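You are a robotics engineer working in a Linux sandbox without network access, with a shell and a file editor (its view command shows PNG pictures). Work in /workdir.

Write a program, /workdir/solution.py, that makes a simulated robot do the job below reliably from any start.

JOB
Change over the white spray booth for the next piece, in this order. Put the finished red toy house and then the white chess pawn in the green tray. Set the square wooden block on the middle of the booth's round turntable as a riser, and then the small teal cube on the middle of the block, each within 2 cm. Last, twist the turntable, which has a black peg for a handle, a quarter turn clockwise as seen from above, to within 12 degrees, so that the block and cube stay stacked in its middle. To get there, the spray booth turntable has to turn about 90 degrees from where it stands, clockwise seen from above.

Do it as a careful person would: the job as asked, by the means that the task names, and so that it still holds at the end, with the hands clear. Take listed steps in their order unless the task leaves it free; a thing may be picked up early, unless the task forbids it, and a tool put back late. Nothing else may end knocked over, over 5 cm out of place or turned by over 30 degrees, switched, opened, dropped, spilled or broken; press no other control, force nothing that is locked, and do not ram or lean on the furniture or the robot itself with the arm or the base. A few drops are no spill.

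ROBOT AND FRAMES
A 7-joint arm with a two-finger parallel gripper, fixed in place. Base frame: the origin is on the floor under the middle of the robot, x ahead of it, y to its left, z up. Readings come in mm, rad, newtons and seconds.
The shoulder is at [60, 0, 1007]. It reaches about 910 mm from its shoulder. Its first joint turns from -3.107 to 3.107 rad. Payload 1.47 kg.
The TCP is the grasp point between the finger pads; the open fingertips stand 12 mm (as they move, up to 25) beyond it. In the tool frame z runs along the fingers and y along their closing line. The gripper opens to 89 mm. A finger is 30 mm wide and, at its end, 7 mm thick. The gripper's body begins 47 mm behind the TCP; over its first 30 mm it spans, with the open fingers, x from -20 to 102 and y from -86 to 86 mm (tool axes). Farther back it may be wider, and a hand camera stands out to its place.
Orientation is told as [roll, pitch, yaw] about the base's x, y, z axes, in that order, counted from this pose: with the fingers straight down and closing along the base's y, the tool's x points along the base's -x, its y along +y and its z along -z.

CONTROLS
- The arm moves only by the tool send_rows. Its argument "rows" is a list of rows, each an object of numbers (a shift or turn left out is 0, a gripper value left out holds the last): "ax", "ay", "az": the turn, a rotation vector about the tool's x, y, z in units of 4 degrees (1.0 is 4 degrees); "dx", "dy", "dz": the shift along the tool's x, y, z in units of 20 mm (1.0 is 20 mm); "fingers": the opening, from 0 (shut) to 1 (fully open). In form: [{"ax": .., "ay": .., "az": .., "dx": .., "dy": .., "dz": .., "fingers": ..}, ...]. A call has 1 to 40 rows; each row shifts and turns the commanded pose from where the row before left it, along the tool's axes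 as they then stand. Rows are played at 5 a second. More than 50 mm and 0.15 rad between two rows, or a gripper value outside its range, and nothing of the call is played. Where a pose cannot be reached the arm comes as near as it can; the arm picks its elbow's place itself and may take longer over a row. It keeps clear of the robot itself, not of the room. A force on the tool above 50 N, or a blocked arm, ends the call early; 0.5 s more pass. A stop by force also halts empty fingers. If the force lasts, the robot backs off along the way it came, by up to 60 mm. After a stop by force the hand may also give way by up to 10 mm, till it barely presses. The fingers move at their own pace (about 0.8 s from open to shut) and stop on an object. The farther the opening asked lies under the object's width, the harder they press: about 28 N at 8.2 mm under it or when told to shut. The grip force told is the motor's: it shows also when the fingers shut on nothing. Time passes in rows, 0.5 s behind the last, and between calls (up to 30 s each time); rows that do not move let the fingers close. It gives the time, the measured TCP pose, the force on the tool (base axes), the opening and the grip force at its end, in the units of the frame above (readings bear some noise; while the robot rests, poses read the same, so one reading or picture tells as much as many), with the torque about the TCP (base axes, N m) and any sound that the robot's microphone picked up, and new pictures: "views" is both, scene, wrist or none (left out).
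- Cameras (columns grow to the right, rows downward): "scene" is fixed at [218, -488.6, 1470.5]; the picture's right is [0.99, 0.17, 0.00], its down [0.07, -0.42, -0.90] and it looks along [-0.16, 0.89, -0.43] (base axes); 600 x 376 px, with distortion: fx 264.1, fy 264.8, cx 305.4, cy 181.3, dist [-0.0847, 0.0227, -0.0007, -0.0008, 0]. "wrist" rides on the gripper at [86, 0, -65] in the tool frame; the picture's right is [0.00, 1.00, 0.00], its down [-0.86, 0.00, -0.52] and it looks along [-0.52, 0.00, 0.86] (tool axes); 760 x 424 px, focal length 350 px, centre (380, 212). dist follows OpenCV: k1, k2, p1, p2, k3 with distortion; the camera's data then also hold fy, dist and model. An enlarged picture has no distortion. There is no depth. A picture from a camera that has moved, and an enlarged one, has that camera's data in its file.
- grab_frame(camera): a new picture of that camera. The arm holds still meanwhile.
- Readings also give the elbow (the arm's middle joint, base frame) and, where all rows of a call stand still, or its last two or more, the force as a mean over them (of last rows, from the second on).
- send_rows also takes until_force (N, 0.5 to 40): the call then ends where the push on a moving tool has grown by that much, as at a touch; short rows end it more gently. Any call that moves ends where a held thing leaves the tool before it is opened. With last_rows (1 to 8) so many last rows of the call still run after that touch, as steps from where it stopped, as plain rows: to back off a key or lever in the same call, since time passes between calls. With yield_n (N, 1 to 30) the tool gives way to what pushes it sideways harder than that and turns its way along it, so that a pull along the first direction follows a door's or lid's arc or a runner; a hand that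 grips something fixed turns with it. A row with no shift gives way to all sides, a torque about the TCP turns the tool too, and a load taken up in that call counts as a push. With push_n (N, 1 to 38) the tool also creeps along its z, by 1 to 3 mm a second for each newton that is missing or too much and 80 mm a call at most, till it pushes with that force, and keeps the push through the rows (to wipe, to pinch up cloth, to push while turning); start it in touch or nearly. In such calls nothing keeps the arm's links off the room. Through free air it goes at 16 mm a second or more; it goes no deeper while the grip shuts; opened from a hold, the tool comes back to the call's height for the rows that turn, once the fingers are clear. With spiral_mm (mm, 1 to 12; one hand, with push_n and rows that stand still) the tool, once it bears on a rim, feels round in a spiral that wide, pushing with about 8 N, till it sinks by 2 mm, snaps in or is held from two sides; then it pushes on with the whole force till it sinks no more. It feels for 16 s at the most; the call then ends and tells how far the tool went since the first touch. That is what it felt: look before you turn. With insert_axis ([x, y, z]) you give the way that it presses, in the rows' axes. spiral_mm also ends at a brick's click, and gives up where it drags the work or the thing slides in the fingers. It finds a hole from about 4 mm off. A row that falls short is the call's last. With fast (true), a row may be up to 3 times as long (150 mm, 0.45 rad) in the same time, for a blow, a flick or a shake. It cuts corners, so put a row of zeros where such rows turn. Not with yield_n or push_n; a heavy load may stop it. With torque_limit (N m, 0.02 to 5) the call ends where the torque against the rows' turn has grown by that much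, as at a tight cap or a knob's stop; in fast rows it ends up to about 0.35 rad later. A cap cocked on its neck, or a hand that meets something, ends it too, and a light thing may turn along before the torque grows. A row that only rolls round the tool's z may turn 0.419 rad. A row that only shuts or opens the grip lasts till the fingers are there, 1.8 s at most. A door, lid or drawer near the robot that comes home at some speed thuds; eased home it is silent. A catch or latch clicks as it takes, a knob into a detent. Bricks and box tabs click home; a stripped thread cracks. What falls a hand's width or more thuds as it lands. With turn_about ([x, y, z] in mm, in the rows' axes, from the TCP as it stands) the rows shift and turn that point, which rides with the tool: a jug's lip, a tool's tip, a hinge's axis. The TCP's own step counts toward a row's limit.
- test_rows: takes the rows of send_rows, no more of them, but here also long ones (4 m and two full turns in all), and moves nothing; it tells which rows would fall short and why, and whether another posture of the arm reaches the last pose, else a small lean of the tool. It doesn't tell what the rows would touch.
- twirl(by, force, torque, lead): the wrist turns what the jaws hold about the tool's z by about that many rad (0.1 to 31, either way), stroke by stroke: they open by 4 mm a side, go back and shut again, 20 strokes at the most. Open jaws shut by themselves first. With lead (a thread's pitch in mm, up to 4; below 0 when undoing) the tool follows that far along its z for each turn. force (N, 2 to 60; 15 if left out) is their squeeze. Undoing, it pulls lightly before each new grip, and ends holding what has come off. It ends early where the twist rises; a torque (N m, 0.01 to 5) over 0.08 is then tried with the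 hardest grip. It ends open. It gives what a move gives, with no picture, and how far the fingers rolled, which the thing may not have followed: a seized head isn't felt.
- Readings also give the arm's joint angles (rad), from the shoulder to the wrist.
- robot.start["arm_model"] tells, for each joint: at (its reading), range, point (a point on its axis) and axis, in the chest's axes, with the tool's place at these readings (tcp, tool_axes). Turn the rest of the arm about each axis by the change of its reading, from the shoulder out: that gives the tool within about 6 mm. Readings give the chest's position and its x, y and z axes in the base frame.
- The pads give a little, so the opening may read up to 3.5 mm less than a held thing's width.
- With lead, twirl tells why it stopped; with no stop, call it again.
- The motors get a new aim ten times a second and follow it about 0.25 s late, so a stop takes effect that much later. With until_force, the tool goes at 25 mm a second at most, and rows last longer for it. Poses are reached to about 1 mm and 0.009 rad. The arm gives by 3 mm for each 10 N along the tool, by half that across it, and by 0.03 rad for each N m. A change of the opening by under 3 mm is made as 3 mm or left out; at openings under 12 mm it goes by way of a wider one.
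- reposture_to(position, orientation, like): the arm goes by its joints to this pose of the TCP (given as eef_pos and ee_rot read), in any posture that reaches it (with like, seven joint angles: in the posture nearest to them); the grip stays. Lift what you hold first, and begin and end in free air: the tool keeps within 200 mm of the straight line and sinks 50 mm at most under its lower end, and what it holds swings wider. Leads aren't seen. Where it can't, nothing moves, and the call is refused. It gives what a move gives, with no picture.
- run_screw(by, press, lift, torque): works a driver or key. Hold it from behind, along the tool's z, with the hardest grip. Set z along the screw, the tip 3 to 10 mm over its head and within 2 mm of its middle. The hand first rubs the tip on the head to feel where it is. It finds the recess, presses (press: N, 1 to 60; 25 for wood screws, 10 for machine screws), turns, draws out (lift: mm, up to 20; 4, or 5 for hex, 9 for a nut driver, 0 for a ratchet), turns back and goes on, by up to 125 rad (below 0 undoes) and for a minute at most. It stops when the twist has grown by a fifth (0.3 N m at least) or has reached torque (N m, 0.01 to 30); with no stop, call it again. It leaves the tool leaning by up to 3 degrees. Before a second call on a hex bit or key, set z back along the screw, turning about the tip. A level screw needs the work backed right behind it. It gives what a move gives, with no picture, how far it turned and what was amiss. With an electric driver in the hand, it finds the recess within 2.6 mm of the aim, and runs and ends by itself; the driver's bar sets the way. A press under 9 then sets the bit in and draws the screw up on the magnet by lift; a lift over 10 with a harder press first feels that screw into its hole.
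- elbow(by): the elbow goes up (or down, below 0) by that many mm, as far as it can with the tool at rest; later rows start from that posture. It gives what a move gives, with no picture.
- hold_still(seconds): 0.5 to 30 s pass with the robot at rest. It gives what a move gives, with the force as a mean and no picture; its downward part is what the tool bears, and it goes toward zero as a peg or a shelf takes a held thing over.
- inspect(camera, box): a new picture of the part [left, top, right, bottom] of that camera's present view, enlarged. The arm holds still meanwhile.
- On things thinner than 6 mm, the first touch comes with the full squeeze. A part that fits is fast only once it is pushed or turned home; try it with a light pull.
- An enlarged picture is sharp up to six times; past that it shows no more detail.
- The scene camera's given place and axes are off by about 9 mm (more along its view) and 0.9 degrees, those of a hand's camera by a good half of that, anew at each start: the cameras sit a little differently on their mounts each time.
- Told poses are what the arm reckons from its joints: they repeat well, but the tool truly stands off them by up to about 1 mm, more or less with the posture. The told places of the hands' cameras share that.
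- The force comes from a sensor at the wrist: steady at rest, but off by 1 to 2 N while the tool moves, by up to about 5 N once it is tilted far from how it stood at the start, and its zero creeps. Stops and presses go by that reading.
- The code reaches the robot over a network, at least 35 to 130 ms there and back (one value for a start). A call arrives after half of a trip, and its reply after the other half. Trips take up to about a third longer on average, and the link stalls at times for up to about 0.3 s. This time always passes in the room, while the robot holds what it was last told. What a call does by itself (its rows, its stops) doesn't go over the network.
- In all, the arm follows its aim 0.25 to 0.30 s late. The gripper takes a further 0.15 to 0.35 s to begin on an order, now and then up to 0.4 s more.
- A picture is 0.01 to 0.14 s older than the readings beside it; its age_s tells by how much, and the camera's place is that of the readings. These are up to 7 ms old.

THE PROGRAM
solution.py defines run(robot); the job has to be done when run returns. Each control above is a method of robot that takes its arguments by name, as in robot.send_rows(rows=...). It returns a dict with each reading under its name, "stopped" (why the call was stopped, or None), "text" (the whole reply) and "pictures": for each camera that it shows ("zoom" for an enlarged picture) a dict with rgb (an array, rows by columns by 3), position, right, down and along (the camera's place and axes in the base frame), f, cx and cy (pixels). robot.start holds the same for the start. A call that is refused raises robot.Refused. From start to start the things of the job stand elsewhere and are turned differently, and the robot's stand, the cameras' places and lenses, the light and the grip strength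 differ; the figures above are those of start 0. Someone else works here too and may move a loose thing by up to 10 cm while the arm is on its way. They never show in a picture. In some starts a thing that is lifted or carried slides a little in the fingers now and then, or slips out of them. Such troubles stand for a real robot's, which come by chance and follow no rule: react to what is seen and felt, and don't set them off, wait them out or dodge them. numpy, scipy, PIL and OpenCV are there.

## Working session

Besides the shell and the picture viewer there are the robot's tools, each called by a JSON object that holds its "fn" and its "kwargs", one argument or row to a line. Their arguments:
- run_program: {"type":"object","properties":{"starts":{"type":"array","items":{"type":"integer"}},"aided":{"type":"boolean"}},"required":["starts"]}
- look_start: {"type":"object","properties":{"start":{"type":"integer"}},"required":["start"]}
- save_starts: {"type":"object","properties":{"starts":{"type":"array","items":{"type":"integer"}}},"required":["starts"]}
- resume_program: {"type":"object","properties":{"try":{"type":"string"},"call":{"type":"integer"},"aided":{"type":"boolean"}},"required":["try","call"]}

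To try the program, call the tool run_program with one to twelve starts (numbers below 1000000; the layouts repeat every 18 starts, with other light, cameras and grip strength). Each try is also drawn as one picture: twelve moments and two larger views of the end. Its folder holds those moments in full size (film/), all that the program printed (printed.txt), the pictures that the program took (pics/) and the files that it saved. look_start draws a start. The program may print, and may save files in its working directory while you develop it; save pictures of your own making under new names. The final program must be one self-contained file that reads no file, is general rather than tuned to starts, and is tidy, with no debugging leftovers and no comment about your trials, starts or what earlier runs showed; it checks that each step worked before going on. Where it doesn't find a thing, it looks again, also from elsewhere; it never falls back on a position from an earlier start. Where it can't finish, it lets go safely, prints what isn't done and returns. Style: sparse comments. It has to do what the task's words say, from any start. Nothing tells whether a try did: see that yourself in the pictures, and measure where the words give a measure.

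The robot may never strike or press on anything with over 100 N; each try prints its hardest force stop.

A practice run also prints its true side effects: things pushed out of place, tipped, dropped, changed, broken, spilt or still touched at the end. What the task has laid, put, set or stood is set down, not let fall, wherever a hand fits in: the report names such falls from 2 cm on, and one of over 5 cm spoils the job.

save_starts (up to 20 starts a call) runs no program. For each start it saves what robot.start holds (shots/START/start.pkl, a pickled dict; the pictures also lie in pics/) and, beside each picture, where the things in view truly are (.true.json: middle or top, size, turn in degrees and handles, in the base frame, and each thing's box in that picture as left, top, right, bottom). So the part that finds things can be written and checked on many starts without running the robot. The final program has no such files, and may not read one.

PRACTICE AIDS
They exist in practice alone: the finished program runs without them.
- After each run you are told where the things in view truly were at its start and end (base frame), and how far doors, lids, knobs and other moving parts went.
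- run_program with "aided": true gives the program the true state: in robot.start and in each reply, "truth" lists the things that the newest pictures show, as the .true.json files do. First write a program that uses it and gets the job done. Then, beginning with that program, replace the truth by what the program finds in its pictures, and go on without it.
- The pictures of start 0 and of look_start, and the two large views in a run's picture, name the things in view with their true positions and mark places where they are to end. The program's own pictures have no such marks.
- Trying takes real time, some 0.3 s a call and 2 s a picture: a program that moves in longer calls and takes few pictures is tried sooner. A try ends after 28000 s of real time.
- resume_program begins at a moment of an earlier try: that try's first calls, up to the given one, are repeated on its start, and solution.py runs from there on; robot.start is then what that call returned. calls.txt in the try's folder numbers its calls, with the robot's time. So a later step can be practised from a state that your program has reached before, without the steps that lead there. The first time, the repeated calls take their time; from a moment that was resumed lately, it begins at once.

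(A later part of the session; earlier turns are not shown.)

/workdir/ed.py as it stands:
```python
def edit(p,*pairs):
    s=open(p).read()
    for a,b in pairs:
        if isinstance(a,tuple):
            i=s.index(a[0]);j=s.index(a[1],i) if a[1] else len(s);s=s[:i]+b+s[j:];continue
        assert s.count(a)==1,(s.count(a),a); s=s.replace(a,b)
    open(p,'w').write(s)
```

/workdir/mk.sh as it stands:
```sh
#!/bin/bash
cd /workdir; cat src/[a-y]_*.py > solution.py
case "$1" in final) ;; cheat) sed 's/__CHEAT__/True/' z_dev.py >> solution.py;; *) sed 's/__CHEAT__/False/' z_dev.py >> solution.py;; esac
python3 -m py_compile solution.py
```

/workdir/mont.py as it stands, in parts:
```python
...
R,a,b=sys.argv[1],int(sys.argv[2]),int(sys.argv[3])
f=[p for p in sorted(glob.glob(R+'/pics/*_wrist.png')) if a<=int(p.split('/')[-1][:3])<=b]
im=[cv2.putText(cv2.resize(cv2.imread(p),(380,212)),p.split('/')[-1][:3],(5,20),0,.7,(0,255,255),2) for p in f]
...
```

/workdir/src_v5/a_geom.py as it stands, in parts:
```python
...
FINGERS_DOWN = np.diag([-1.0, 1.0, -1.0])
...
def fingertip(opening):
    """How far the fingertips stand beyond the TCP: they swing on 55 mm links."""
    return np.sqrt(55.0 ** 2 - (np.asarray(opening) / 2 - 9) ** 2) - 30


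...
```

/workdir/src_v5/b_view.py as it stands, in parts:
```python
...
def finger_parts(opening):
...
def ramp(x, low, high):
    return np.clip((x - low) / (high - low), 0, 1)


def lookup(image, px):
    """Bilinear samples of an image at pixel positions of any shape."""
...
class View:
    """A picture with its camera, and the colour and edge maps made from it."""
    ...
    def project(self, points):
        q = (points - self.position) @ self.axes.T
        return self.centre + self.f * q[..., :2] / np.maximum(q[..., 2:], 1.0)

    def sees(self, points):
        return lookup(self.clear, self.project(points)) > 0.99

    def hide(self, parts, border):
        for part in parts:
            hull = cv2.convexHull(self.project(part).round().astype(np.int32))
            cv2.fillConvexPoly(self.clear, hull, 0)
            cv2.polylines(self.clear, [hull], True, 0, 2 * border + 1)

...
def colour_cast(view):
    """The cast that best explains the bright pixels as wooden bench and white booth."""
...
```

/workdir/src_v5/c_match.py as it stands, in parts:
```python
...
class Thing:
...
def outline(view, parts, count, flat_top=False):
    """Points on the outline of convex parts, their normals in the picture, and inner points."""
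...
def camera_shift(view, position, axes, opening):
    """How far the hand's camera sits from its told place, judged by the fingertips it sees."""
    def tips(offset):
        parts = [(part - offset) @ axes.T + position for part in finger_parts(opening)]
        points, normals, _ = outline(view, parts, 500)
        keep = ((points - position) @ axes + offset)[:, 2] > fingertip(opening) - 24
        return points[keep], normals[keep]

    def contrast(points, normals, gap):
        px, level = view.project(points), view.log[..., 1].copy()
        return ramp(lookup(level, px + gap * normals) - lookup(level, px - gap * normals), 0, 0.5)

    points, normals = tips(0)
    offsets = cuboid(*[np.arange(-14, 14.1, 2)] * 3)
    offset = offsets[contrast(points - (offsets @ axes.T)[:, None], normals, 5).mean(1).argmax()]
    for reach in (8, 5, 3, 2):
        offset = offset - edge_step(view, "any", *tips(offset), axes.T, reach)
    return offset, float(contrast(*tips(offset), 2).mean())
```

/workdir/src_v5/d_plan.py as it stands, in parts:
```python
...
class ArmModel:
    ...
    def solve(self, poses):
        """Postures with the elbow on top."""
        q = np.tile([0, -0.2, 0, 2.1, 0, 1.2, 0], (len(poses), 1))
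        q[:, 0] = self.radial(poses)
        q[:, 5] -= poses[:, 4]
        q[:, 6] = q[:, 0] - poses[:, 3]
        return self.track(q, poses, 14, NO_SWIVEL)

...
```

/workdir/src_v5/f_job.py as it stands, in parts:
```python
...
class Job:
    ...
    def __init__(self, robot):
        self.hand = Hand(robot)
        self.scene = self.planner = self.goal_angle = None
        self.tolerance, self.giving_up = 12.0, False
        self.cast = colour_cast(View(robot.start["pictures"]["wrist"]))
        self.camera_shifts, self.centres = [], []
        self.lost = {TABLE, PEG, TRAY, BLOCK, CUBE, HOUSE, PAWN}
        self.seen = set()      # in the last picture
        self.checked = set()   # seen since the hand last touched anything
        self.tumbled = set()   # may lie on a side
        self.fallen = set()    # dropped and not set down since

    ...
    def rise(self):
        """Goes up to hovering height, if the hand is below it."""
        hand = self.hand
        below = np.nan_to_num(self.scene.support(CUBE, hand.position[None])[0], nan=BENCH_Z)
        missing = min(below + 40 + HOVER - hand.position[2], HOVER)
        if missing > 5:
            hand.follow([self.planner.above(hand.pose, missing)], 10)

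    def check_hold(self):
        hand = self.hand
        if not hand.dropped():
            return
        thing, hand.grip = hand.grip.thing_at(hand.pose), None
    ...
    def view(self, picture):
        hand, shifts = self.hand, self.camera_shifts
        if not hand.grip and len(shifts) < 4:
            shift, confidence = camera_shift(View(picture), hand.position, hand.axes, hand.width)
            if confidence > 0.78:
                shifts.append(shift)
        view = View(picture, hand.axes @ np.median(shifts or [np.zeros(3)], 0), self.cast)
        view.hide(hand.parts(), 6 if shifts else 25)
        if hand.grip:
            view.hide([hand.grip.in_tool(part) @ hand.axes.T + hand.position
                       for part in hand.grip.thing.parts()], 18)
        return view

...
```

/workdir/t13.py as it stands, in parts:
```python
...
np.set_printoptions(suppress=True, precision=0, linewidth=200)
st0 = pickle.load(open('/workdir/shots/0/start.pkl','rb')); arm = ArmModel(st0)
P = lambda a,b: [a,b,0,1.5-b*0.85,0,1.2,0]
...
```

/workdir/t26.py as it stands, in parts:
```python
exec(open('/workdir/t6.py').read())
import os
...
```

View /workdir/a1.png

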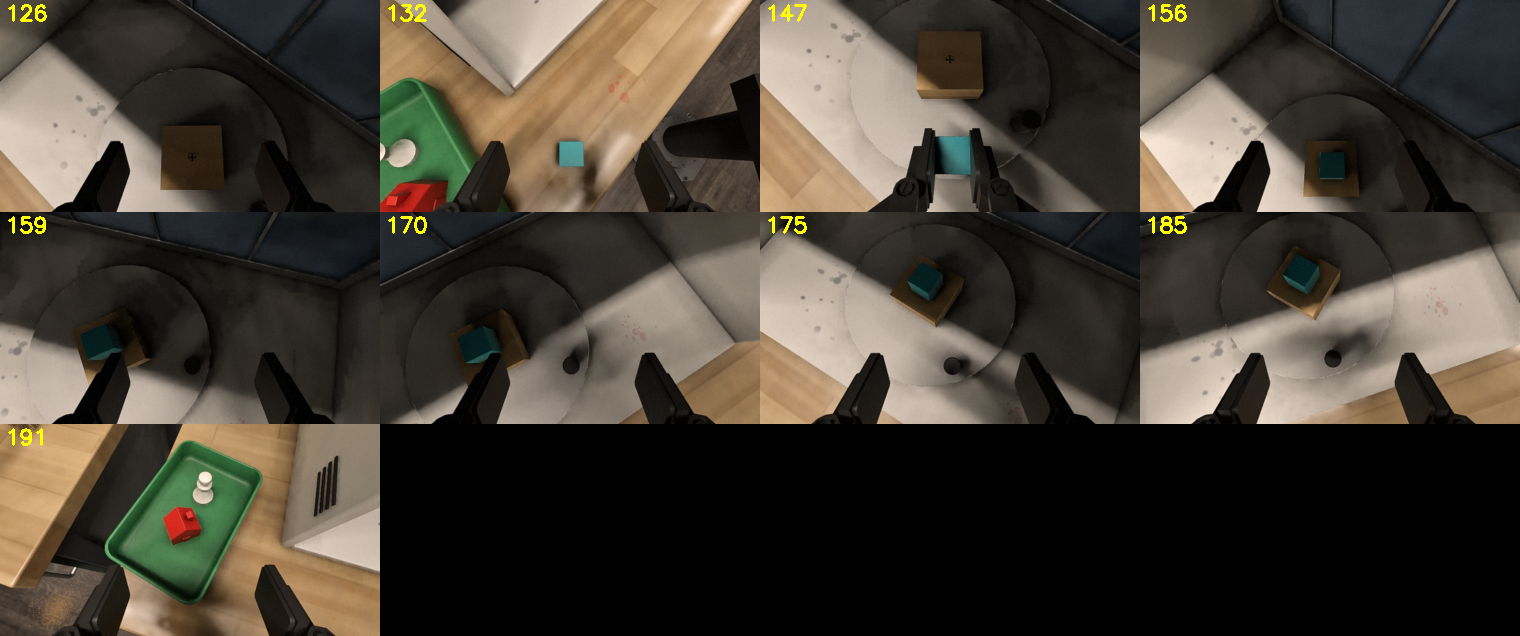

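View /workdir/a.png

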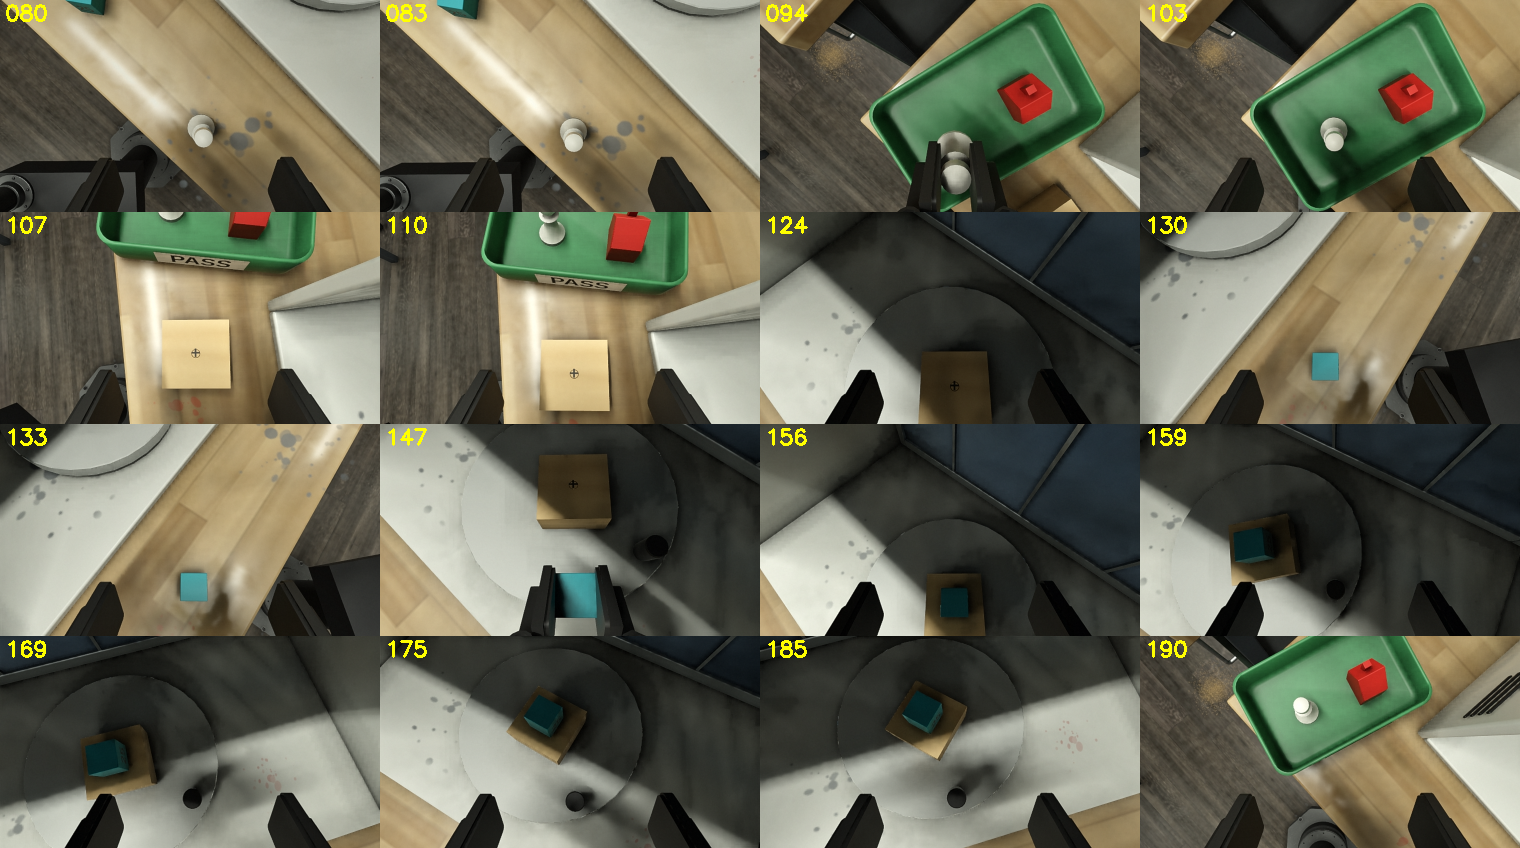

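```bash
cd /workdir && cat runs/046_start313/pics/080_wrist.json | head -40; head -50 runs/046_start313/calls.txt | cut -c1-200; ls shots/313; cat t6.py | head -40
```

```text
{"position": [286.9, 384.8, 1104.0], "right": [1.0, -0.0022, 0.0002], "down": [-0.0022, -0.9941, 0.1086], "along": [-0.0, -0.1086, -0.9941], "f": 349.9, "cx": 380.0, "cy": 212.0, "age_s": 0.034}1 2.2 s reposture_to
2 3.3 s reposture_to
3 4.9 s reposture_to
4 6.0 s hold_still
5 6.1 s grab_frame
6 9.7 s reposture_to
7 10.8 s hold_still
8 10.9 s grab_frame
9 16.0 s reposture_to
10 17.1 s hold_still
11 17.2 s grab_frame
12 23.1 s reposture_to
13 24.2 s hold_still
14 24.2 s grab_frame
15 27.2 s reposture_to
16 28.3 s hold_still
17 28.4 s grab_frame
18 30.1 s reposture_to
19 31.2 s hold_still
20 31.3 s grab_frame
21 33.2 s reposture_to
22 34.3 s hold_still
23 34.4 s grab_frame
24 36.2 s send_rows
25 40.7 s send_rows
26 42.6 s send_rows
27 46.5 s send_rows
28 50.1 s send_rows
29 52.0 s send_rows
30 53.0 s reposture_to
31 54.2 s send_rows
32 55.3 s hold_still
33 55.4 s grab_frame
34 60.5 s send_rows
35 62.1 s send_rows
36 63.2 s reposture_to
37 64.8 s send_rows
38 66.2 s send_rows
39 67.8 s send_rows
40 69.7 s send_rows
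41 71.0 s reposture_to
42 71.8 s send_rows
43 72.8 s hold_still
44 72.9 s grab_frame
45 80.1 s send_rows
46 81.8 s send_rows
47 83.2 s send_rows
48 84.9 s send_rows
49 86.8 s send_rows
50 88.1 s reposture_to
pics
start.pkl
from dev import *;import glob,sys
exec(''.join(open(f).read() for f in sorted(glob.glob('src/[a-y]_*.py'))))
np.set_printoptions(suppress=True,precision=1,linewidth=170)
```

```bash
cd /workdir && cat > t28.py <<'EOF'
exec(open('/workdir/t6.py').read())
import json
R=sys.argv[1]; S=int(R.split('start')[-1])
def load(p):
    d=json.load(open(p.replace('.png','.json'))); d['rgb']=cv2.imread(p)[...,::-1].copy(); return d
fs=sorted(glob.glob(R+'/pics/*_wrist.png'))
st=pickle.load(open(f'shots/{S}/start.pkl','rb'))
ax0=Rotation.from_euler('xyz',st['ee_rot']).as_matrix()@FINGERS_DOWN
p0=st['pictures']['wrist']
cpos=(np.array(p0['position'])-st['eef_pos'])@ax0
cax=np.array([p0[k] for k in('right','down','along')])@ax0
for p in fs[:10]:
    d=load(p); A=np.array([d[k] for k in('right','down','along')])
    ax=np.linalg.solve(A,cax); pos=np.array(d['position'])-ax@cpos
    print(p[-13:],camera_shift(View(d),pos,ax,88.7))
print(colour_cast(View(load(fs[0]))))
EOF
export OMP_NUM_THREADS=1 OPENBLAS_NUM_THREADS=1; for s in 313 322 330 315 329 203; do echo $s; python3 t28.py runs/046_start$s; done
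```

```text
313
000_wrist.png (array([ 0.3, -3.8, 10.7]), 0.6176302433013916)
006_wrist.png (array([ 0.4, -3.7, 10.7]), 0.7641156315803528)
009_wrist.png (array([ 0.2, -3.7, 10.6]), 0.7162774205207825)
013_wrist.png (array([ 0.2, -3.7, 10.6]), 0.762269914150238)
017_wrist.png (array([ 0.3, -3.7, 10.6]), 0.7331421375274658)
021_wrist.png (array([ 0.4, -3.7, 10.8]), 0.8047322034835815)
024_wrist.png (array([ 0.5, -3.7, 10.8]), 0.8143851161003113)
028_wrist.png (array([ 0.4, -3.7, 10.6]), 0.7476536631584167)
041_wrist.png (array([11.6, 13.8,  6. ]), 0.28278106451034546)
055_wrist.png (array([10.1, 13.6, 12.7]), 0.17839191854000092)
[ 0.  -0.1]
322
000_wrist.png (array([ 4.4, -1.5, -6.4]), 0.7872154116630554)
006_wrist.png (array([ 4.5, -1.5, -6.4]), 0.9565547704696655)
010_wrist.png (array([ 4.4, -1.5, -6.7]), 0.8988878130912781)
014_wrist.png (array([ 4.5, -1.5, -6.6]), 0.9281898140907288)
020_wrist.png (array([ 4.5, -1.5, -6.5]), 0.9673917293548584)
024_wrist.png (array([ 4.6, -1.5, -6.5]), 0.9664524793624878)
028_wrist.png (array([ 4.5, -1.5, -6.5]), 0.9678919315338135)
031_wrist.png (array([ 4.6, -1.5, -6.4]), 0.9762657880783081)
044_wrist.png (array([-14.5,  13.2,  -2.4]), 0.22977128624916077)
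053_wrist.png (array([ 4.4, -1.5, -6.9]), 0.7358152866363525)
[ 0.1 -0.1]
330
000_wrist.png (array([ 0.5,  1.2, -2.3]), 0.8685792684555054)
004_wrist.png (array([ 0.3,  1.2, -2.1]), 0.9672061800956726)
007_wrist.png (array([ 0.3,  1.2, -2.3]), 0.9149894118309021)
011_wrist.png (array([ 0.3,  1.2, -2.3]), 0.9209739565849304)
015_wrist.png (array([ 0.2,  1.2, -2. ]), 0.9461644291877747)
019_wrist.png (array([ 0.3,  1.2, -2.1]), 0.9635226726531982)
025_wrist.png (array([ 0.3,  1.3, -2.2]), 0.7994940280914307)
034_wrist.png (array([ 16.4,  -4.4, -12.5]), 0.2288452684879303)
043_wrist.png (array([ 0.3,  1.2, -2.5]), 0.7989838719367981)
049_wrist.png (array([ 0.5,  1.4, -2.4]), 0.7891298532485962)
[-0.1  0. ]
315
000_wrist.png (array([0.3, 0.6, 0.1]), 0.8827542662620544)
003_wrist.png (array([0.4, 0.6, 0.1]), 0.9693116545677185)
009_wrist.png (array([0.3, 0.6, 0. ]), 0.9033995866775513)
015_wrist.png (array([ 0.2,  0.5, -0.1]), 0.8004236817359924)
021_wrist.png (array([0.4, 0.6, 0.2]), 0.9787231087684631)
025_wrist.png (array([0.4, 0.6, 0.2]), 0.97880619764328)
040_wrist.png (array([-4.3,  9.6, -7. ]), 0.26080816984176636)
049_wrist.png (array([0.7, 0.4, 0. ]), 0.6831578612327576)
055_wrist.png (array([0.3, 0.6, 0. ]), 0.9414396286010742)
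070_wrist.png (array([-15.1, -14.3, -10.1]), 0.15653155744075775)
[-0.1  0. ]
329
000_wrist.png (array([3.4, 1.8, 5.1]), 0.4942646324634552)
003_wrist.png (array([ 0.1, -0.4,  9.1]), 0.8202041387557983)
007_wrist.png (array([-0. , -0.4,  9.2]), 0.7678738832473755)
011_wrist.png (array([-0.1, -0.4,  9.2]), 0.800690233707428)
015_wrist.png (array([ 0.1, -0.4,  9.1]), 0.8190929889678955)
021_wrist.png (array([ 0. , -0.4,  8.9]), 0.7345772981643677)
034_wrist.png (array([ -9.9, -11.2,  -1.8]), 0.23128844797611237)
043_wrist.png (array([-0.1, -0.5,  9. ]), 0.7921449542045593)
049_wrist.png (array([ 0. , -0.4,  9.1]), 0.8137388229370117)
053_wrist.png (array([-0. , -0.4,  9.2]), 0.7543132305145264)
[-0.1  0. ]
203
000_wrist.png (array([-0.4,  0.3, -0.6]), 0.5305597186088562)
003_wrist.png (array([-3.8, -1.7,  2.8]), 0.987971305847168)
007_wrist.png (array([-3.8, -1.7,  2.8]), 0.8898933529853821)
011_wrist.png (array([-3.8, -1.8,  2.8]), 0.9169241786003113)
015_wrist.png (array([-3.8, -1.7,  2.9]), 0.9952274560928345)
021_wrist.png (array([-3.8, -1.7,  2.8]), 0.8994238972663879)
034_wrist.png (array([-12.6, -11.4,  -9.1]), 0.24150630831718445)
043_wrist.png (array([-3.9, -1.8,  2.9]), 0.8853746652603149)
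049_wrist.png (array([-3.9, -1.7,  2.8]), 0.9907143115997314)
064_wrist.png (array([12.8,  3.1, -7.5]), 0.3298831284046173)
[-0.1  0. ]
```

```bash
cd /workdir && cat > t29.py <<'EOF'
exec(open('/workdir/t6.py').read())
import json,os
from multiprocessing import Pool
def load(p):
    d=json.load(open(p.replace('.png','.json'))); d['rgb']=cv2.imread(p)[...,::-1].copy(); return d
st=pickle.load(open(f'shots/0/start.pkl','rb'))
ax0=Rotation.from_euler('xyz',st['ee_rot']).as_matrix()@FINGERS_DOWN
p0=st['pictures']['wrist']
cpos=(np.array(p0['position'])-st['eef_pos'])@ax0
cax=np.array([p0[k] for k in('right','down','along')])@ax0
def conf2(view,position,axes,opening,offset):
    parts=[(part-offset)@axes.T+position for part in finger_parts(opening)]
    points,normals,_=outline(view,parts,500)
    keep=((points-position)@axes+offset)[:,2]>fingertip(opening)-24
    points,normals=points[keep],normals[keep]
    s=view.sees(points)
    px,level=view.project(points),view.log[...,1].copy()
    c=ramp(lookup(level,px+2*normals)-lookup(level,px-2*normals),0,.5)
    return float(c[s].mean()) if s.any() else 0,float(s.mean())
def one(R):
    out=[]
    for p in sorted(glob.glob(R+'/pics/*_wrist.png'))[:5]:
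        d=load(p); A=np.array([d[k] for k in('right','down','along')])
        ax=np.linalg.solve(A,cax); pos=np.array(d['position'])-ax@cpos
        v=View(d); o,c=camera_shift(v,pos,ax,88.7)
        out.append([*o,c,*conf2(v,pos,ax,88.7,o)])
    return R,np.array(out)
seen={}
for R in sorted(glob.glob('runs/0[2-9]*_start*')):
    if len(glob.glob(R+'/pics/*_wrist.png'))>=8: seen[R.split('start')[-1]]=R
with Pool(2) as P: res=P.map(one,list(seen.values()))
pickle.dump(res,open('shifts.pkl','wb'))
np.set_printoptions(precision=2)
for R,o in res:
    ref=np.median(o[np.argsort(-o[:,4])[:3],:3],0)
    print(R[5:],ref.round(1),'err',np.linalg.norm(o[:,:3]-ref,axis=1).round(1),o[:,3],o[:,4],o[:,5].mean().round(2))
EOF
export OMP_NUM_THREADS=1 OPENBLAS_NUM_THREADS=1; time python3 t29.py
```

```text
040_start0 [ 1.3  0.  -0.9] err [0.1 0.1 0.2 0.1 0. ] [0.84 0.96 0.82 0.93 0.93] [0.84 0.96 0.82 0.93 0.93] 1.0
040_start15 [ 0.4 -1.2 -4.4] err [5.7 0.  0.1 0.  0.1] [0.59 0.98 0.96 0.92 0.98] [0.59 0.98 0.96 0.92 0.98] 1.0
025_start5 [1.2 3.2 4.6] err [0.  0.  0.1 0.1 0.1] [0.59 0.88 0.84 0.85 0.88] [0.62 0.94 0.9  0.91 0.94] 0.92
025_start6 [-6.7  1.5  7.8] err [0.1 0.  0.1 0.1 0.1] [0.72 0.86 0.79 0.82 0.76] [0.76 0.9  0.83 0.86 0.79] 0.94
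027_start11 [-2.3 -1.7  3.1] err [0.2 0.  0.1 0.1 0. ] [0.84 0.97 0.92 0.93 0.97] [0.85 0.98 0.93 0.95 0.99] 0.97
026_start16 [-0.5 -0.1  3.5] err [0.2 0.2 0.1 0.1 0.1] [0.85 0.93 0.9  0.91 0.91] [0.88 0.97 0.93 0.94 0.94] 0.95
027_start18 [ 6.3 -1.3 -2.6] err [0.1 0.1 0.3 0.2 0. ] [0.8  0.97 0.89 0.88 0.97] [0.8  0.97 0.88 0.87 0.97] 0.99
027_start20 [ 5.3 -3.6 -9.2] err [0.5 0.1 0.  0.1 0.1] [0.71 0.97 0.91 0.92 0.93] [0.71 0.97 0.91 0.92 0.93] 1.0
041_start22 [ 0.4  2.2 -0.4] err [0.  0.1 0.1 0.2 0.2] [0.95 0.96 0.91 0.91 0.91] [0.95 0.96 0.91 0.91 0.91] 1.0
027_start23 [-2.  -2.9 -6.7] err [0.1 0.  0.1 0.1 0. ] [0.85 0.98 0.95 0.96 0.98] [0.85 0.98 0.95 0.96 0.98] 1.0
027_start25 [ 0.6 -2.7 -3.7] err [0.2 0.1 0.1 0.1 0.1] [0.66 0.98 0.93 0.94 0.96] [0.66 0.98 0.93 0.94 0.96] 1.0
028_start14 [-5.2  1.6  5.1] err [0.1 0.1 0.3 0.  0.1] [0.85 0.96 0.73 0.97 0.97] [0.87 0.97 0.74 0.98 0.99] 0.97
028_start17 [ 2.8 -0.6  1.9] err [0.1 0.  0.1 0.1 0. ] [0.7  0.89 0.83 0.87 0.9 ] [0.74 0.92 0.86 0.91 0.93] 0.95
028_start19 [ 1.4 -4.7  1.5] err [0.2 0.  0.1 0.1 0. ] [0.84 0.95 0.88 0.89 0.96] [0.85 0.97 0.9  0.91 0.98] 0.97
028_start21 [ 2.1 -4.8  2.2] err [0.1 0.2 0.  0.  0.1] [0.75 0.93 0.87 0.88 0.89] [0.78 0.96 0.9  0.92 0.92] 0.95
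028_start24 [-0.8 -1.3  1.3] err [0.1 0.1 0.  0.1 0.2] [0.93 0.96 0.93 0.93 0.94] [0.93 0.97 0.93 0.93 0.93] 0.98
029_start27 [ 3.4 -4.2  6.1] err [0.2 0.  0.1 0.1 0.1] [0.81 0.85 0.81 0.8  0.85] [0.9  0.95 0.9  0.89 0.94] 0.88
029_start28 [-2.   1.4 -2.6] err [5.5 0.  0.1 0.2 0. ] [0.54 0.97 0.87 0.71 0.97] [0.54 0.97 0.87 0.71 0.97] 1.0
029_start30 [ 2.4  0.1 -6.6] err [0.1 0.1 0.1 0.1 0.1] [0.96 0.97 0.93 0.94 0.89] [0.96 0.97 0.93 0.94 0.89] 1.0
029_start31 [ 0.9 -0.5  4.9] err [0.3 0.2 0.1 0.1 0.3] [0.82 0.88 0.85 0.86 0.81] [0.87 0.94 0.9  0.92 0.86] 0.92
029_start33 [-5.6  4.5 -1.7] err [0.3 0.  7.7 0.1 0. ] [0.85 0.85 0.55 0.83 0.86] [0.85 0.85 0.55 0.83 0.86] 1.0
029_start36 [-3.6  8.  10.1] err [0.1 0.  0.1 0.2 0.1] [0.74 0.77 0.64 0.71 0.76] [0.81 0.85 0.71 0.78 0.84] 0.88
030_start100 [ 1.2 -0.1  2.4] err [0.2 0.  0.  0.2 0. ] [0.79 0.9  0.85 0.71 0.89] [0.82 0.93 0.88 0.73 0.92] 0.95
030_start101 [-4.   4.5  4.7] err [0.3 0.  0.2 0.2 0. ] [0.75 0.94 0.84 0.86 0.95] [0.76 0.96 0.87 0.88 0.98] 0.96
030_start102 [ 5.7 -2.9 -2.1] err [0.2 0.1 0.  0.1 0.2] [0.88 0.97 0.92 0.92 0.87] [0.88 0.97 0.92 0.93 0.88] 0.98
040_start103 [1.8 3.2 2.1] err [0.2 0.2 0.1 0.1 0.2] [0.84 0.93 0.87 0.87 0.85] [0.87 0.96 0.9  0.9  0.88] 0.95
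030_start104 [-3.5 -1.8 -1.9] err [0.2 0.  5.9 0.1 0.1] [0.8  0.94 0.67 0.95 0.94] [0.8  0.94 0.67 0.95 0.94] 1.0
030_start105 [-5.6 -0.9 10.9] err [4.5 0.  0.1 0.1 0.1] [0.47 0.88 0.7  0.77 0.87] [0.52 0.97 0.78 0.85 0.97] 0.89
031_start106 [ 4.3 -0.9 -1.1] err [0.2 0.  0.1 0.  0.2] [0.84 0.94 0.9  0.9  0.9 ] [0.85 0.95 0.92 0.9  0.9 ] 0.98
031_start107 [-1.8 -4.3  5.4] err [5.  0.  0.1 0.2 0. ] [0.54 0.92 0.86 0.85 0.92] [0.55 0.97 0.92 0.89 0.98] 0.94
031_start108 [ 1.3 -3.3  4.6] err [2.1 0.  0.3 0.3 0.1] [0.48 0.87 0.82 0.81 0.87] [0.52 0.93 0.87 0.86 0.93] 0.92
031_start109 [-1.4  1.7  8.1] err [0.2 0.  0.2 0.2 0. ] [0.75 0.81 0.77 0.81 0.79] [0.82 0.89 0.84 0.89 0.87] 0.9
041_start110 [4.5 2.5 1.7] err [0.1 0.1 0.1 0.1 0.1] [0.84 0.87 0.84 0.86 0.78] [0.88 0.9  0.87 0.9  0.82] 0.94
031_start111 [-0.4 -5.2  6.9] err [0.3 0.  0.  0.1 0.1] [0.68 0.89 0.83 0.85 0.86] [0.74 0.97 0.9  0.93 0.94] 0.91
041_start112 [0.6 2.  6.5] err [0.2 0.1 0.1 0.1 0.1] [0.75 0.84 0.78 0.8  0.78] [0.82 0.92 0.85 0.87 0.85] 0.9
041_start113 [-3.6  3.8 -0.3] err [0.1 0.1 0.1 0.1 0. ] [0.89 0.97 0.9  0.91 0.98] [0.89 0.97 0.9  0.91 0.98] 1.0
041_start114 [-4.3  1.9  3.4] err [0.2 0.1 0.1 0.1 0.2] [0.9  0.97 0.94 0.92 0.97] [0.91 0.98 0.94 0.93 0.97] 0.98
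041_start115 [ 1.2 -2.3  4.3] err [0.2 0.4 0.1 0.  0.2] [0.66 0.87 0.84 0.84 0.81] [0.71 0.94 0.89 0.89 0.86] 0.92
042_start200 [-2.5  3.  -5.5] err [0.1 0.  0.1 0.1 0.1] [0.89 0.99 0.84 0.9  0.99] [0.89 0.99 0.84 0.9  0.99] 1.0
042_start201 [-4.2  0.6  6.2] err [0.2 0.1 0.  0.  0.1] [0.6  0.95 0.85 0.87 0.88] [0.63 0.99 0.89 0.91 0.92] 0.95
042_start202 [ 5.1 -1.9 -3. ] err [0.1 0.1 0.1 0.2 0.1] [0.89 0.95 0.91 0.91 0.9 ] [0.89 0.95 0.91 0.91 0.9 ] 1.0
042_start204 [ 1.7 -4.7 -1.6] err [0.  0.  0.1 0.1 0.1] [0.9  0.98 0.88 0.84 0.88] [0.9  0.98 0.88 0.84 0.88] 1.0
042_start205 [ 4.   0.4 -4.5] err [0.4 0.2 0.1 0.  0.1] [0.74 0.91 0.89 0.91 0.85] [0.74 0.91 0.89 0.91 0.85] 1.0
046_start203 [-3.9 -1.5  2.7] err [5.3 0.  0.1 0.1 0. ] [0.53 0.99 0.89 0.92 0.99] [0.53 0.99 0.89 0.92 1.  ] 0.99
046_start313 [ 0.5 -3.1 10.5] err [0.2 0.2 0.1 0.  0. ] [0.62 0.76 0.72 0.76 0.73] [0.72 0.89 0.83 0.88 0.85] 0.85
046_start315 [0.3 1.2 0.3] err [0.1 0.  0.1 0.3 0. ] [0.88 0.97 0.9  0.81 0.98] [0.88 0.97 0.9  0.81 0.98] 0.99
046_start322 [ 4.7 -1.3 -6.4] err [0.2 0.  0.3 0.2 0. ] [0.79 0.96 0.9  0.93 0.97] [0.79 0.96 0.9  0.93 0.97] 1.0
046_start329 [ 0.7 -0.3  9. ] err [5.6 0.  0.2 0.2 0. ] [0.49 0.82 0.77 0.81 0.82] [0.55 0.93 0.88 0.92 0.93] 0.88
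046_start330 [ 0.5  1.7 -2. ] err [0.3 0.  0.2 0.2 0.1] [0.86 0.97 0.92 0.92 0.94] [0.86 0.97 0.92 0.92 0.94] 1.0
real	0m11.485s
user	0m17.651s
sys	0m2.267s
```

```bash
cd /workdir && grep -n "camera_shifts\|shifts" z_dev.py f2.py ev.py | head; python3 - <<'EOF'
from ed import edit
edit('src/c_match.py',
 ("""    return offset, float(contrast(*tips(offset), 2).mean())
""","""    points, normals = tips(offset)
    seen = view.sees(points)
    return offset, float(contrast(points, normals, 2) @ seen / max(seen.sum(), 1))
"""))
edit('src/f_job.py',
 ("""        self.camera_shifts, self.centres = [], []
""","""        self.shift, self.shift_confidence, self.centres = np.zeros(3), 0.55, []
"""),
 ("""        hand, shifts = self.hand, self.camera_shifts
        if not hand.grip and len(shifts) < 4:
            shift, confidence = camera_shift(View(picture), hand.position, hand.axes, hand.width)
            if confidence > 0.78:
                shifts.append(shift)
        view = View(picture, hand.axes @ np.median(shifts or [np.zeros(3)], 0), self.cast)
        view.hide(hand.parts(), 6 if shifts else 25)
""","""        hand = self.hand
        if not hand.grip and self.shift_confidence < 0.85:
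            shift, confidence = camera_shift(View(picture), hand.position, hand.axes, hand.width)
            if confidence > self.shift_confidence:
                if np.linalg.norm(shift - self.shift) > 2:
                    self.centres.clear()
                self.shift, self.shift_confidence = shift, confidence
        view = View(picture, hand.axes @ self.shift, self.cast)
        view.hide(hand.parts(), 6 if self.shift_confidence > 0.7 else 25)
"""))
EOF
awk 'length>100' src/*.py; cat z_dev.py
```

```text
z_dev.py:74:        things=j.scene and [ser(t) for t in j.scene.things.values()], lost=[k.name for k in j.lost], shifts=list(j.camera_shifts)))
z_dev.py:99:_wrap(Job, 'survey', post=lambda j, r, dt: print('SURVEY', j.scene.booth, np.degrees(j.scene.booth.angle), 'goal', np.degrees(j.goal_angle - j.scene.booth.angle), 'shifts', len(j.camera_shifts), np.round(np.median(j.camera_shifts or [np.zeros(3)], 0), 1)))
ev.py:12:            d['file']=f;d['run']=r;d['allshifts']=D[-1]['shifts'];yield d
ev.py:15:    sh=np.median(d['allshifts'] or [np.zeros(3)],0) if shift is None else shift


# ---- DEV
import time as _time, traceback as _tb
np.set_printoptions(suppress=True, precision=1, linewidth=200)
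_NM = {'toy house': HOUSE, 'chess pawn': PAWN, 'wooden block': BLOCK, 'test cube': CUBE, 'green tray': TRAY}
_G = dict(truth={}, n=0, pics=0)
def _fp(p):
    b = _G['job'].scene.booth
    return f"{b.local(p[:3]).round()} h{np.degrees(p[3]-b.angle):.0f} t{np.degrees(p[4]):.0f}"
class _Robot:
    def __init__(s, r): s._r = r; s.start = r.start; s.Refused = r.Refused; s._t(r.start)
    def _t(s, rep):
        for t in rep.get('truth') or []: _G['truth'][t['name']] = t; _G['fresh'].add(t['name'])
    def __getattr__(s, k):
        f = getattr(s._r, k)
        def g(**a):
            _G['n'] += 1
            if _G['n'] > 600: raise RuntimeError('too many calls')
            cpu = _time.process_time()
            try: rep = f(**a)
            except s.Refused as e: print('!! REFUSED', k, e, np.round(a.get('like', []), 2).tolist()); raise
            if k == 'grab_frame': _G['fresh'] = set()
            s._t(rep); think = cpu - _G.get('cpu', cpu); _G['cpu'] = _time.process_time(); rep['think'] = think
            if k == 'reposture_to' and not rep['stopped']:
                A = _G['job'].hand.arm; b = A.balls(np.array([a['like'], rep['joint angles']])); off = np.linalg.norm(b[0] - b[1], axis=1).max()
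                extra = rep['t'] - _G['t'] - think - np.abs(np.array(rep['joint angles']) - _G['job'].hand.joints).max() / 0.92
                if off > 30 or extra > 2.6: print(f'!! HOP off {off:.0f} extra {extra:.1f}', np.round(a['like'], 2).tolist())
            _G['t'] = rep.get('t', _G.get('t', 0) + think + .15)
            _G['calls'].append((k, a, {x: y for x, y in rep.items() if x not in ('pictures', 'truth')}))
            if k == 'grab_frame' or k == 'inspect': _G['pics'] += 1
            if k == 'test_rows' and 'every row is in reach' not in rep['text']: print('   test_rows:', rep['text'][:300])
            if k in ('send_rows', 'reposture_to'):
                o = {x: y for x, y in a.items() if x == 'until_force'}
                print(f"   #{_G['n']} {k} n={len(a.get('rows', []))} {o} t={rep['t']} z={rep['eef_pos'][2]} w={rep['gripper_width']} F={rep['wrist_force']} q={np.round(rep['joint angles'], 2).tolist()}", (rep['stopped'] or '')[:60], *[('\n!! LEANT ' + l) for l in rep['text'].splitlines() if 'leant' in l])
            return rep
        return g
def _wrap(cls, name, pre=None, post=None):
    f = getattr(cls, name)
    def g(self, *a, **k):
        if pre: pre(self, *a, **k)
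        t = _time.process_time()
        try: r = f(self, *a, **k)
        except Setback as e:
            if not getattr(e, 'told', 0): print('!! SETBACK', name, e); e.told = 1
            raise
        if post: post(self, r, _time.process_time() - t, *a, **k)
        return r
    setattr(cls, name, g)
def _obs(j, r, dt, *a):
    T = _G['truth']; l = f"  pic{_G['pics']} {dt:.1f}s"
    for k in j.seen:
        if CHEAT: l += ' ' + k.name; continue
        t = j.scene.things[k]; l += f" | {k.name}{k.rests.index(t.rest) or ''} {t.score:.2f}{'' if t.share > .95 else f'/{t.share:.1f}'} {j.scene.booth.local(t.position).round().astype(int)}"
        tr = None
        for n, kk in _NM.items():
            if kk is k and n in T: tr = np.array(T[n]['centre'][:2]); yaw = T[n]['yaw']
        if 'spray booth turntable' in T:
            if k is TABLE: tr = np.array(T['spray booth turntable']['pivot'][:2])
            if k is PEG: tr = np.array(T['spray booth turntable']['handles'][0][:2])
        if tr is not None:
            l += f" e{j.scene.booth.local(np.r_[t.position[:2] - tr + [j.scene.booth.x, j.scene.booth.y], 0])[:2]}"
            if t.rest.period: l += f" {np.degrees(wrap(t.yaw - yaw * DEG, min(np.pi, t.rest.period))):.0f}"
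    print(l)
import pickle as _pk, copy as _cp
CHEAT = __CHEAT__
_real_picture = Hand.picture
def _picture(h):
    _G['fresh'] = set()
    pic = _real_picture(h); j = _G['job']
    ser = lambda t: (t.kind.name, t.kind.rests.index(t.rest), t.position.copy(), t.yaw)
    _G['data'].append(dict(n=_G['pics'], pic={k: v for k, v in pic.items() if k != 'rgb'}, position=h.position, axes=h.axes, width=h.width, pose=h.pose,
        held=h.grip and ser(h.grip.thing_at(h.pose)), truth=_cp.deepcopy(_G['truth']), fresh=set(_G['fresh']), booth=j.scene and (j.scene.booth.x, j.scene.booth.y, j.scene.booth.angle),
        things=j.scene and [ser(t) for t in j.scene.things.values()], lost=[k.name for k in j.lost], shifts=list(j.camera_shifts)))
    return pic
Hand.picture = _picture
def _cheat(j, least=0):
    view = j.view(j.hand.picture()); T = _G['truth']; sc = j.scene; j.seen = set()
    if 'spray booth turntable' in T:
        t = T['spray booth turntable']; sc.booth = Booth(*t['pivot'][:2], sc.booth.angle); sc.doubt = 0.0
        sc.things[TABLE] = Thing(TABLE, TABLE.rests[0], np.array([*t['pivot'][:2], 920.]))
        if 'spray booth turntable' in _G['fresh']:
            sc.things[PEG] = Thing(PEG, PEG.rests[0], np.array([*t['handles'][0][:2], 930.])); j.seen |= {TABLE, PEG}
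    for n, k in _NM.items():
        if n in _G['fresh'] and not (j.hand.grip and j.hand.grip.thing.kind is k):
            t = T[n]; z = t['foot_top_z']
            if t.get('tilt', 0) > 8 and not (k is CUBE and abs(wrap(t['tilt'], 90)) < 8):
                print('!! TIPPED', t); j.tumbled.add(k); m = j.match(view, k, np.array(t['centre']), 16, 0.3)
                if m: sc.things[k] = m; j.seen.add(k)
                continue
            sc.things[k] = Thing(k, k.rests[0], np.array([*t['centre'][:2], z[0]], float), t['yaw'] * DEG); j.seen.add(k)
    j.lost -= j.seen; j.checked |= j.seen
    return view
if CHEAT: Job.observe = _cheat
_wrap(Job, 'observe', post=_obs)
_wrap(Job, 'go', pre=lambda j, g: print('  go', _fp(g)), post=lambda j, r, dt, g: dt > 2 and print(f'   planned {dt:.1f}s'))
for _n in ('pick', 'place', 'find'): _wrap(Job, _n, pre=lambda j, k=None, _n=_n: print(_n.upper(), (k or j.hand.grip.thing.kind).name))
_wrap(Job, 'turn_table', pre=lambda j: print('TURN', np.degrees(wrap(j.goal_angle - j.peg_angle()))))
_wrap(Job, 'survey', post=lambda j, r, dt: print('SURVEY', j.scene.booth, np.degrees(j.scene.booth.angle), 'goal', np.degrees(j.goal_angle - j.scene.booth.angle), 'shifts', len(j.camera_shifts), np.round(np.median(j.camera_shifts or [np.zeros(3)], 0), 1)))
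_wrap(Job, '__init__', post=lambda j, r, dt, rob: _G.update(job=j))
_wrap(Planner, 'best_grip', post=lambda p, g, dt, *a: g and print(f'  grip {_fp(g.pose)} w{g.width} o{g.opening} cost {g.cost:.2f} {dt:.1f}s'))
_run = run
def run(robot):
    _G.update(truth={}, n=0, pics=0, t=0, cpu=_time.process_time(), fresh=set(), data=[], calls=[('start', {}, {x: y for x, y in robot.start.items() if x not in ('pictures', 'truth')})])
    import io, contextlib
    buf = io.StringIO()
    try:
        with contextlib.redirect_stdout(buf): _run(_Robot(robot))
    except Exception: buf.write(_tb.format_exc())
    _pk.dump(_G['data'], open('data.pkl', 'wb'))
    _pk.dump(_G['calls'], open('calls.pkl', 'wb'))
    open('log.txt', 'w').write(buf.getvalue())
    L = buf.getvalue().splitlines()
    print('; '.join([l[3:70].replace('SETBACK', '') for l in L if l.startswith(('!!', 'Not', 'Stopped', 'Traceback'))][:8]))
    print(f"calls {_G['n']} pics {_G['pics']} cpu {_time.process_time():.0f} mem {__import__('resource').getrusage(0).ru_maxrss >> 10}")
```

```bash
cd /workdir && python3 - <<'EOF'
from ed import edit
edit('z_dev.py',
 ("shifts=list(j.camera_shifts)","shifts=[j.shift]"),
 ("'shifts', len(j.camera_shifts), np.round(np.median(j.camera_shifts or [np.zeros(3)], 0), 1)","'shift', round(j.shift_confidence, 2), j.shift"))
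EOF
./mk.sh && echo ok
```

```text
ok
```

{"fn": "run_program", "kwargs": {
  "starts": [313,36,105],
  "aided": true
}}

```text
start 313: the program ran to its end; ended at 279 s after 156 calls; force stops 0; side effects: none; picture: runs/047_start313/film.png
truly, at the start (base frame, mm): toy house middle [432.0, 498.0, 952.0], turned 125.0 degrees; green tray middle [15.0, 706.0, 917.0], turned 31.0 degrees; chess pawn middle [295.0, 346.0, 925.0], turned -34.0 degrees; wooden block middle [99.0, 577.0, 915.0], turned 38.0 degrees; spray booth turntable top top [431.0, 573.0, 930.0], turned -45.0 degrees; test cube middle [181.0, 484.0, 912.0], turned -10.0 degrees; spray booth turntable middle [432.0, 572.0, 923.0], turned to 0.0 degrees (shut 0.0, open 360.0)
truly, at the end (base frame, mm): toy house middle [27.0, 709.0, 926.0], turned 170.0 degrees; green tray middle [15.0, 706.0, 917.0], turned 31.0 degrees; chess pawn middle [-17.0, 685.0, 929.0], turned -69.0 degrees; wooden block middle [435.0, 584.0, 945.0], turned -91.0 degrees; spray booth turntable top top [431.0, 573.0, 930.0], turned -134.0 degrees; test cube middle [434.0, 582.0, 972.0], turned 0.0 degrees; spray booth turntable middle [431.0, 572.0, 923.0], turned to -88.7 degrees (shut 0.0, open 360.0); primed drawer middle [239.0, 591.0, 719.0], slid to 0.0 (shut 0.0, open 380.0)
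truly, parts that move: spray booth turntable turns from 0 (shut) to 360 (open) degrees: 0 at the start, -88.9 to 0.1 on the way, -88.7 at the end; primer sprayer trigger turns from 0 (shut) to 20 (open) degrees: -0 at the start, -0 to -0 on the way, -0 at the end; primed drawer slides from 0 (shut) to 380 (open) mm: 0 at the start, 0 to 0 on the way, 0 at the end; moulds drawer slides from 0 (shut) to 380 (open) mm: 0 at the start, 0 to 0 on the way, 0 at the end

calls 156 pics 28 cpu 29 mem 355

start 36: the program ran to its end; ended at 286 s after 159 calls; force stops 0; side effects: none; picture: runs/047_start36/film.png
truly, at the start (base frame, mm): toy house middle [619.0, 312.0, 952.0], turned -70.0 degrees; green tray middle [227.0, 513.0, 917.0], turned -42.0 degrees; chess pawn middle [396.0, 202.0, 925.0], turned 64.0 degrees; wooden block middle [218.0, 296.0, 915.0], turned -174.0 degrees; spray booth turntable top top [573.0, 290.0, 930.0], turned -45.0 degrees; test cube middle [276.0, 185.0, 912.0], turned 125.0 degrees; spray booth turntable middle [574.0, 289.0, 923.0], turned to -0.0 degrees (shut 0.0, open 360.0); spray booth fan switch middle [603.0, 9.0, 1327.0], turned to -0.0 degrees (shut 0.0, open 50.0); primer sprayer trigger middle [689.0, -53.0, 1066.0], turned to -0.0 degrees (shut 0.0, open 20.0); primer sprayer middle [710.0, -74.0, 1006.0], turned -45.0 degrees
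truly, at the end (base frame, mm): toy house middle [208.0, 526.0, 926.0], turned -54.0 degrees; green tray middle [227.0, 513.0, 917.0], turned -42.0 degrees; chess pawn middle [255.0, 486.0, 929.0], turned -22.0 degrees; wooden block middle [574.0, 289.0, 945.0], turned 60.0 degrees; spray booth turntable top top [573.0, 290.0, 930.0], turned -135.0 degrees; test cube middle [575.0, 291.0, 972.0], turned -30.0 degrees; spray booth turntable middle [572.0, 289.0, 923.0], turned to -89.9 degrees (shut 0.0, open 360.0); primed drawer middle [380.0, 309.0, 719.0], slid to 0.0 (shut 0.0, open 380.0); hand brush middle [0.0, 778.0, 939.0], turned 50.0 degrees
truly, parts that move: spray booth turntable turns from 0 (shut) to 360 (open) degrees: -0 at the start, -89.9 to 0.4 on the way, -89.9 at the end; spray booth fan switch turns from 0 (shut) to 50 (open) degrees: -0 at the start, -0 to -0 on the way, -0 at the end; primer sprayer trigger turns from 0 (shut) to 20 (open) degrees: -0 at the start, -0 to -0 on the way, -0 at the end; primed drawer slides from 0 (shut) to 380 (open) mm: 0 at the start, 0 to 0 on the way, 0 at the end; moulds drawer slides from 0 (shut) to 380 (open) mm: 0 at the start, 0 to 0 on the way, 0 at the end
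 go the cube slipped out
calls 159 pics 25 cpu 31 mem 286

start 105: the program ran to its end; ended at 254 s after 142 calls; force stops 0; side effects: none; picture: runs/047_start105/film.png
truly, at the start (base frame, mm): toy house middle [539.0, 242.0, 952.0], turned 49.0 degrees; green tray middle [243.0, 508.0, 917.0], turned 50.0 degrees; chess pawn middle [530.0, 90.0, 925.0], turned 102.0 degrees; wooden block middle [264.0, 258.0, 915.0], turned -70.0 degrees; spray booth turntable top top [573.0, 290.0, 930.0], turned -45.0 degrees; test cube middle [285.0, 169.0, 912.0], turned 57.0 degrees; spray booth turntable middle [574.0, 289.0, 923.0], turned to 0.0 degrees (shut 0.0, open 360.0); spray booth fan switch middle [603.0, 9.0, 1327.0], turned to -0.0 degrees (shut 0.0, open 50.0); primer sprayer trigger middle [672.0, -36.0, 1066.0], turned to -0.0 degrees (shut 0.0, open 20.0); primer sprayer middle [693.0, -57.0, 1006.0], turned -45.0 degrees
truly, at the end (base frame, mm): toy house middle [215.0, 474.0, 926.0], turned 52.0 degrees; green tray middle [243.0, 508.0, 917.0], turned 50.0 degrees; chess pawn middle [269.0, 542.0, 929.0], turned 121.0 degrees; wooden block middle [573.0, 291.0, 945.0], turned 147.0 degrees; spray booth turntable top top [573.0, 290.0, 930.0], turned -137.0 degrees; test cube middle [575.0, 292.0, 972.0], turned 57.0 degrees; spray booth turntable middle [572.0, 289.0, 923.0], turned to -91.9 degrees (shut 0.0, open 360.0); primed drawer middle [380.0, 309.0, 719.0], slid to 0.0 (shut 0.0, open 380.0); hand brush middle [0.0, 778.0, 939.0], turned 50.0 degrees
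truly, parts that move: spray booth turntable turns from 0 (shut) to 360 (open) degrees: 0 at the start, -91.9 to 0.2 on the way, -91.9 at the end; spray booth fan switch turns from 0 (shut) to 50 (open) degrees: -0 at the start, -0 to -0 on the way, -0 at the end; primer sprayer trigger turns from 0 (shut) to 20 (open) degrees: -0 at the start, -0 to -0 on the way, -0 at the end; primed drawer slides from 0 (shut) to 380 (open) mm: 0 at the start, 0 to 0 on the way, 0 at the end; moulds drawer slides from 0 (shut) to 380 (open) mm: 0 at the start, 0 to 0 on the way, 0 at the end

calls 142 pics 20 cpu 29 mem 247
```

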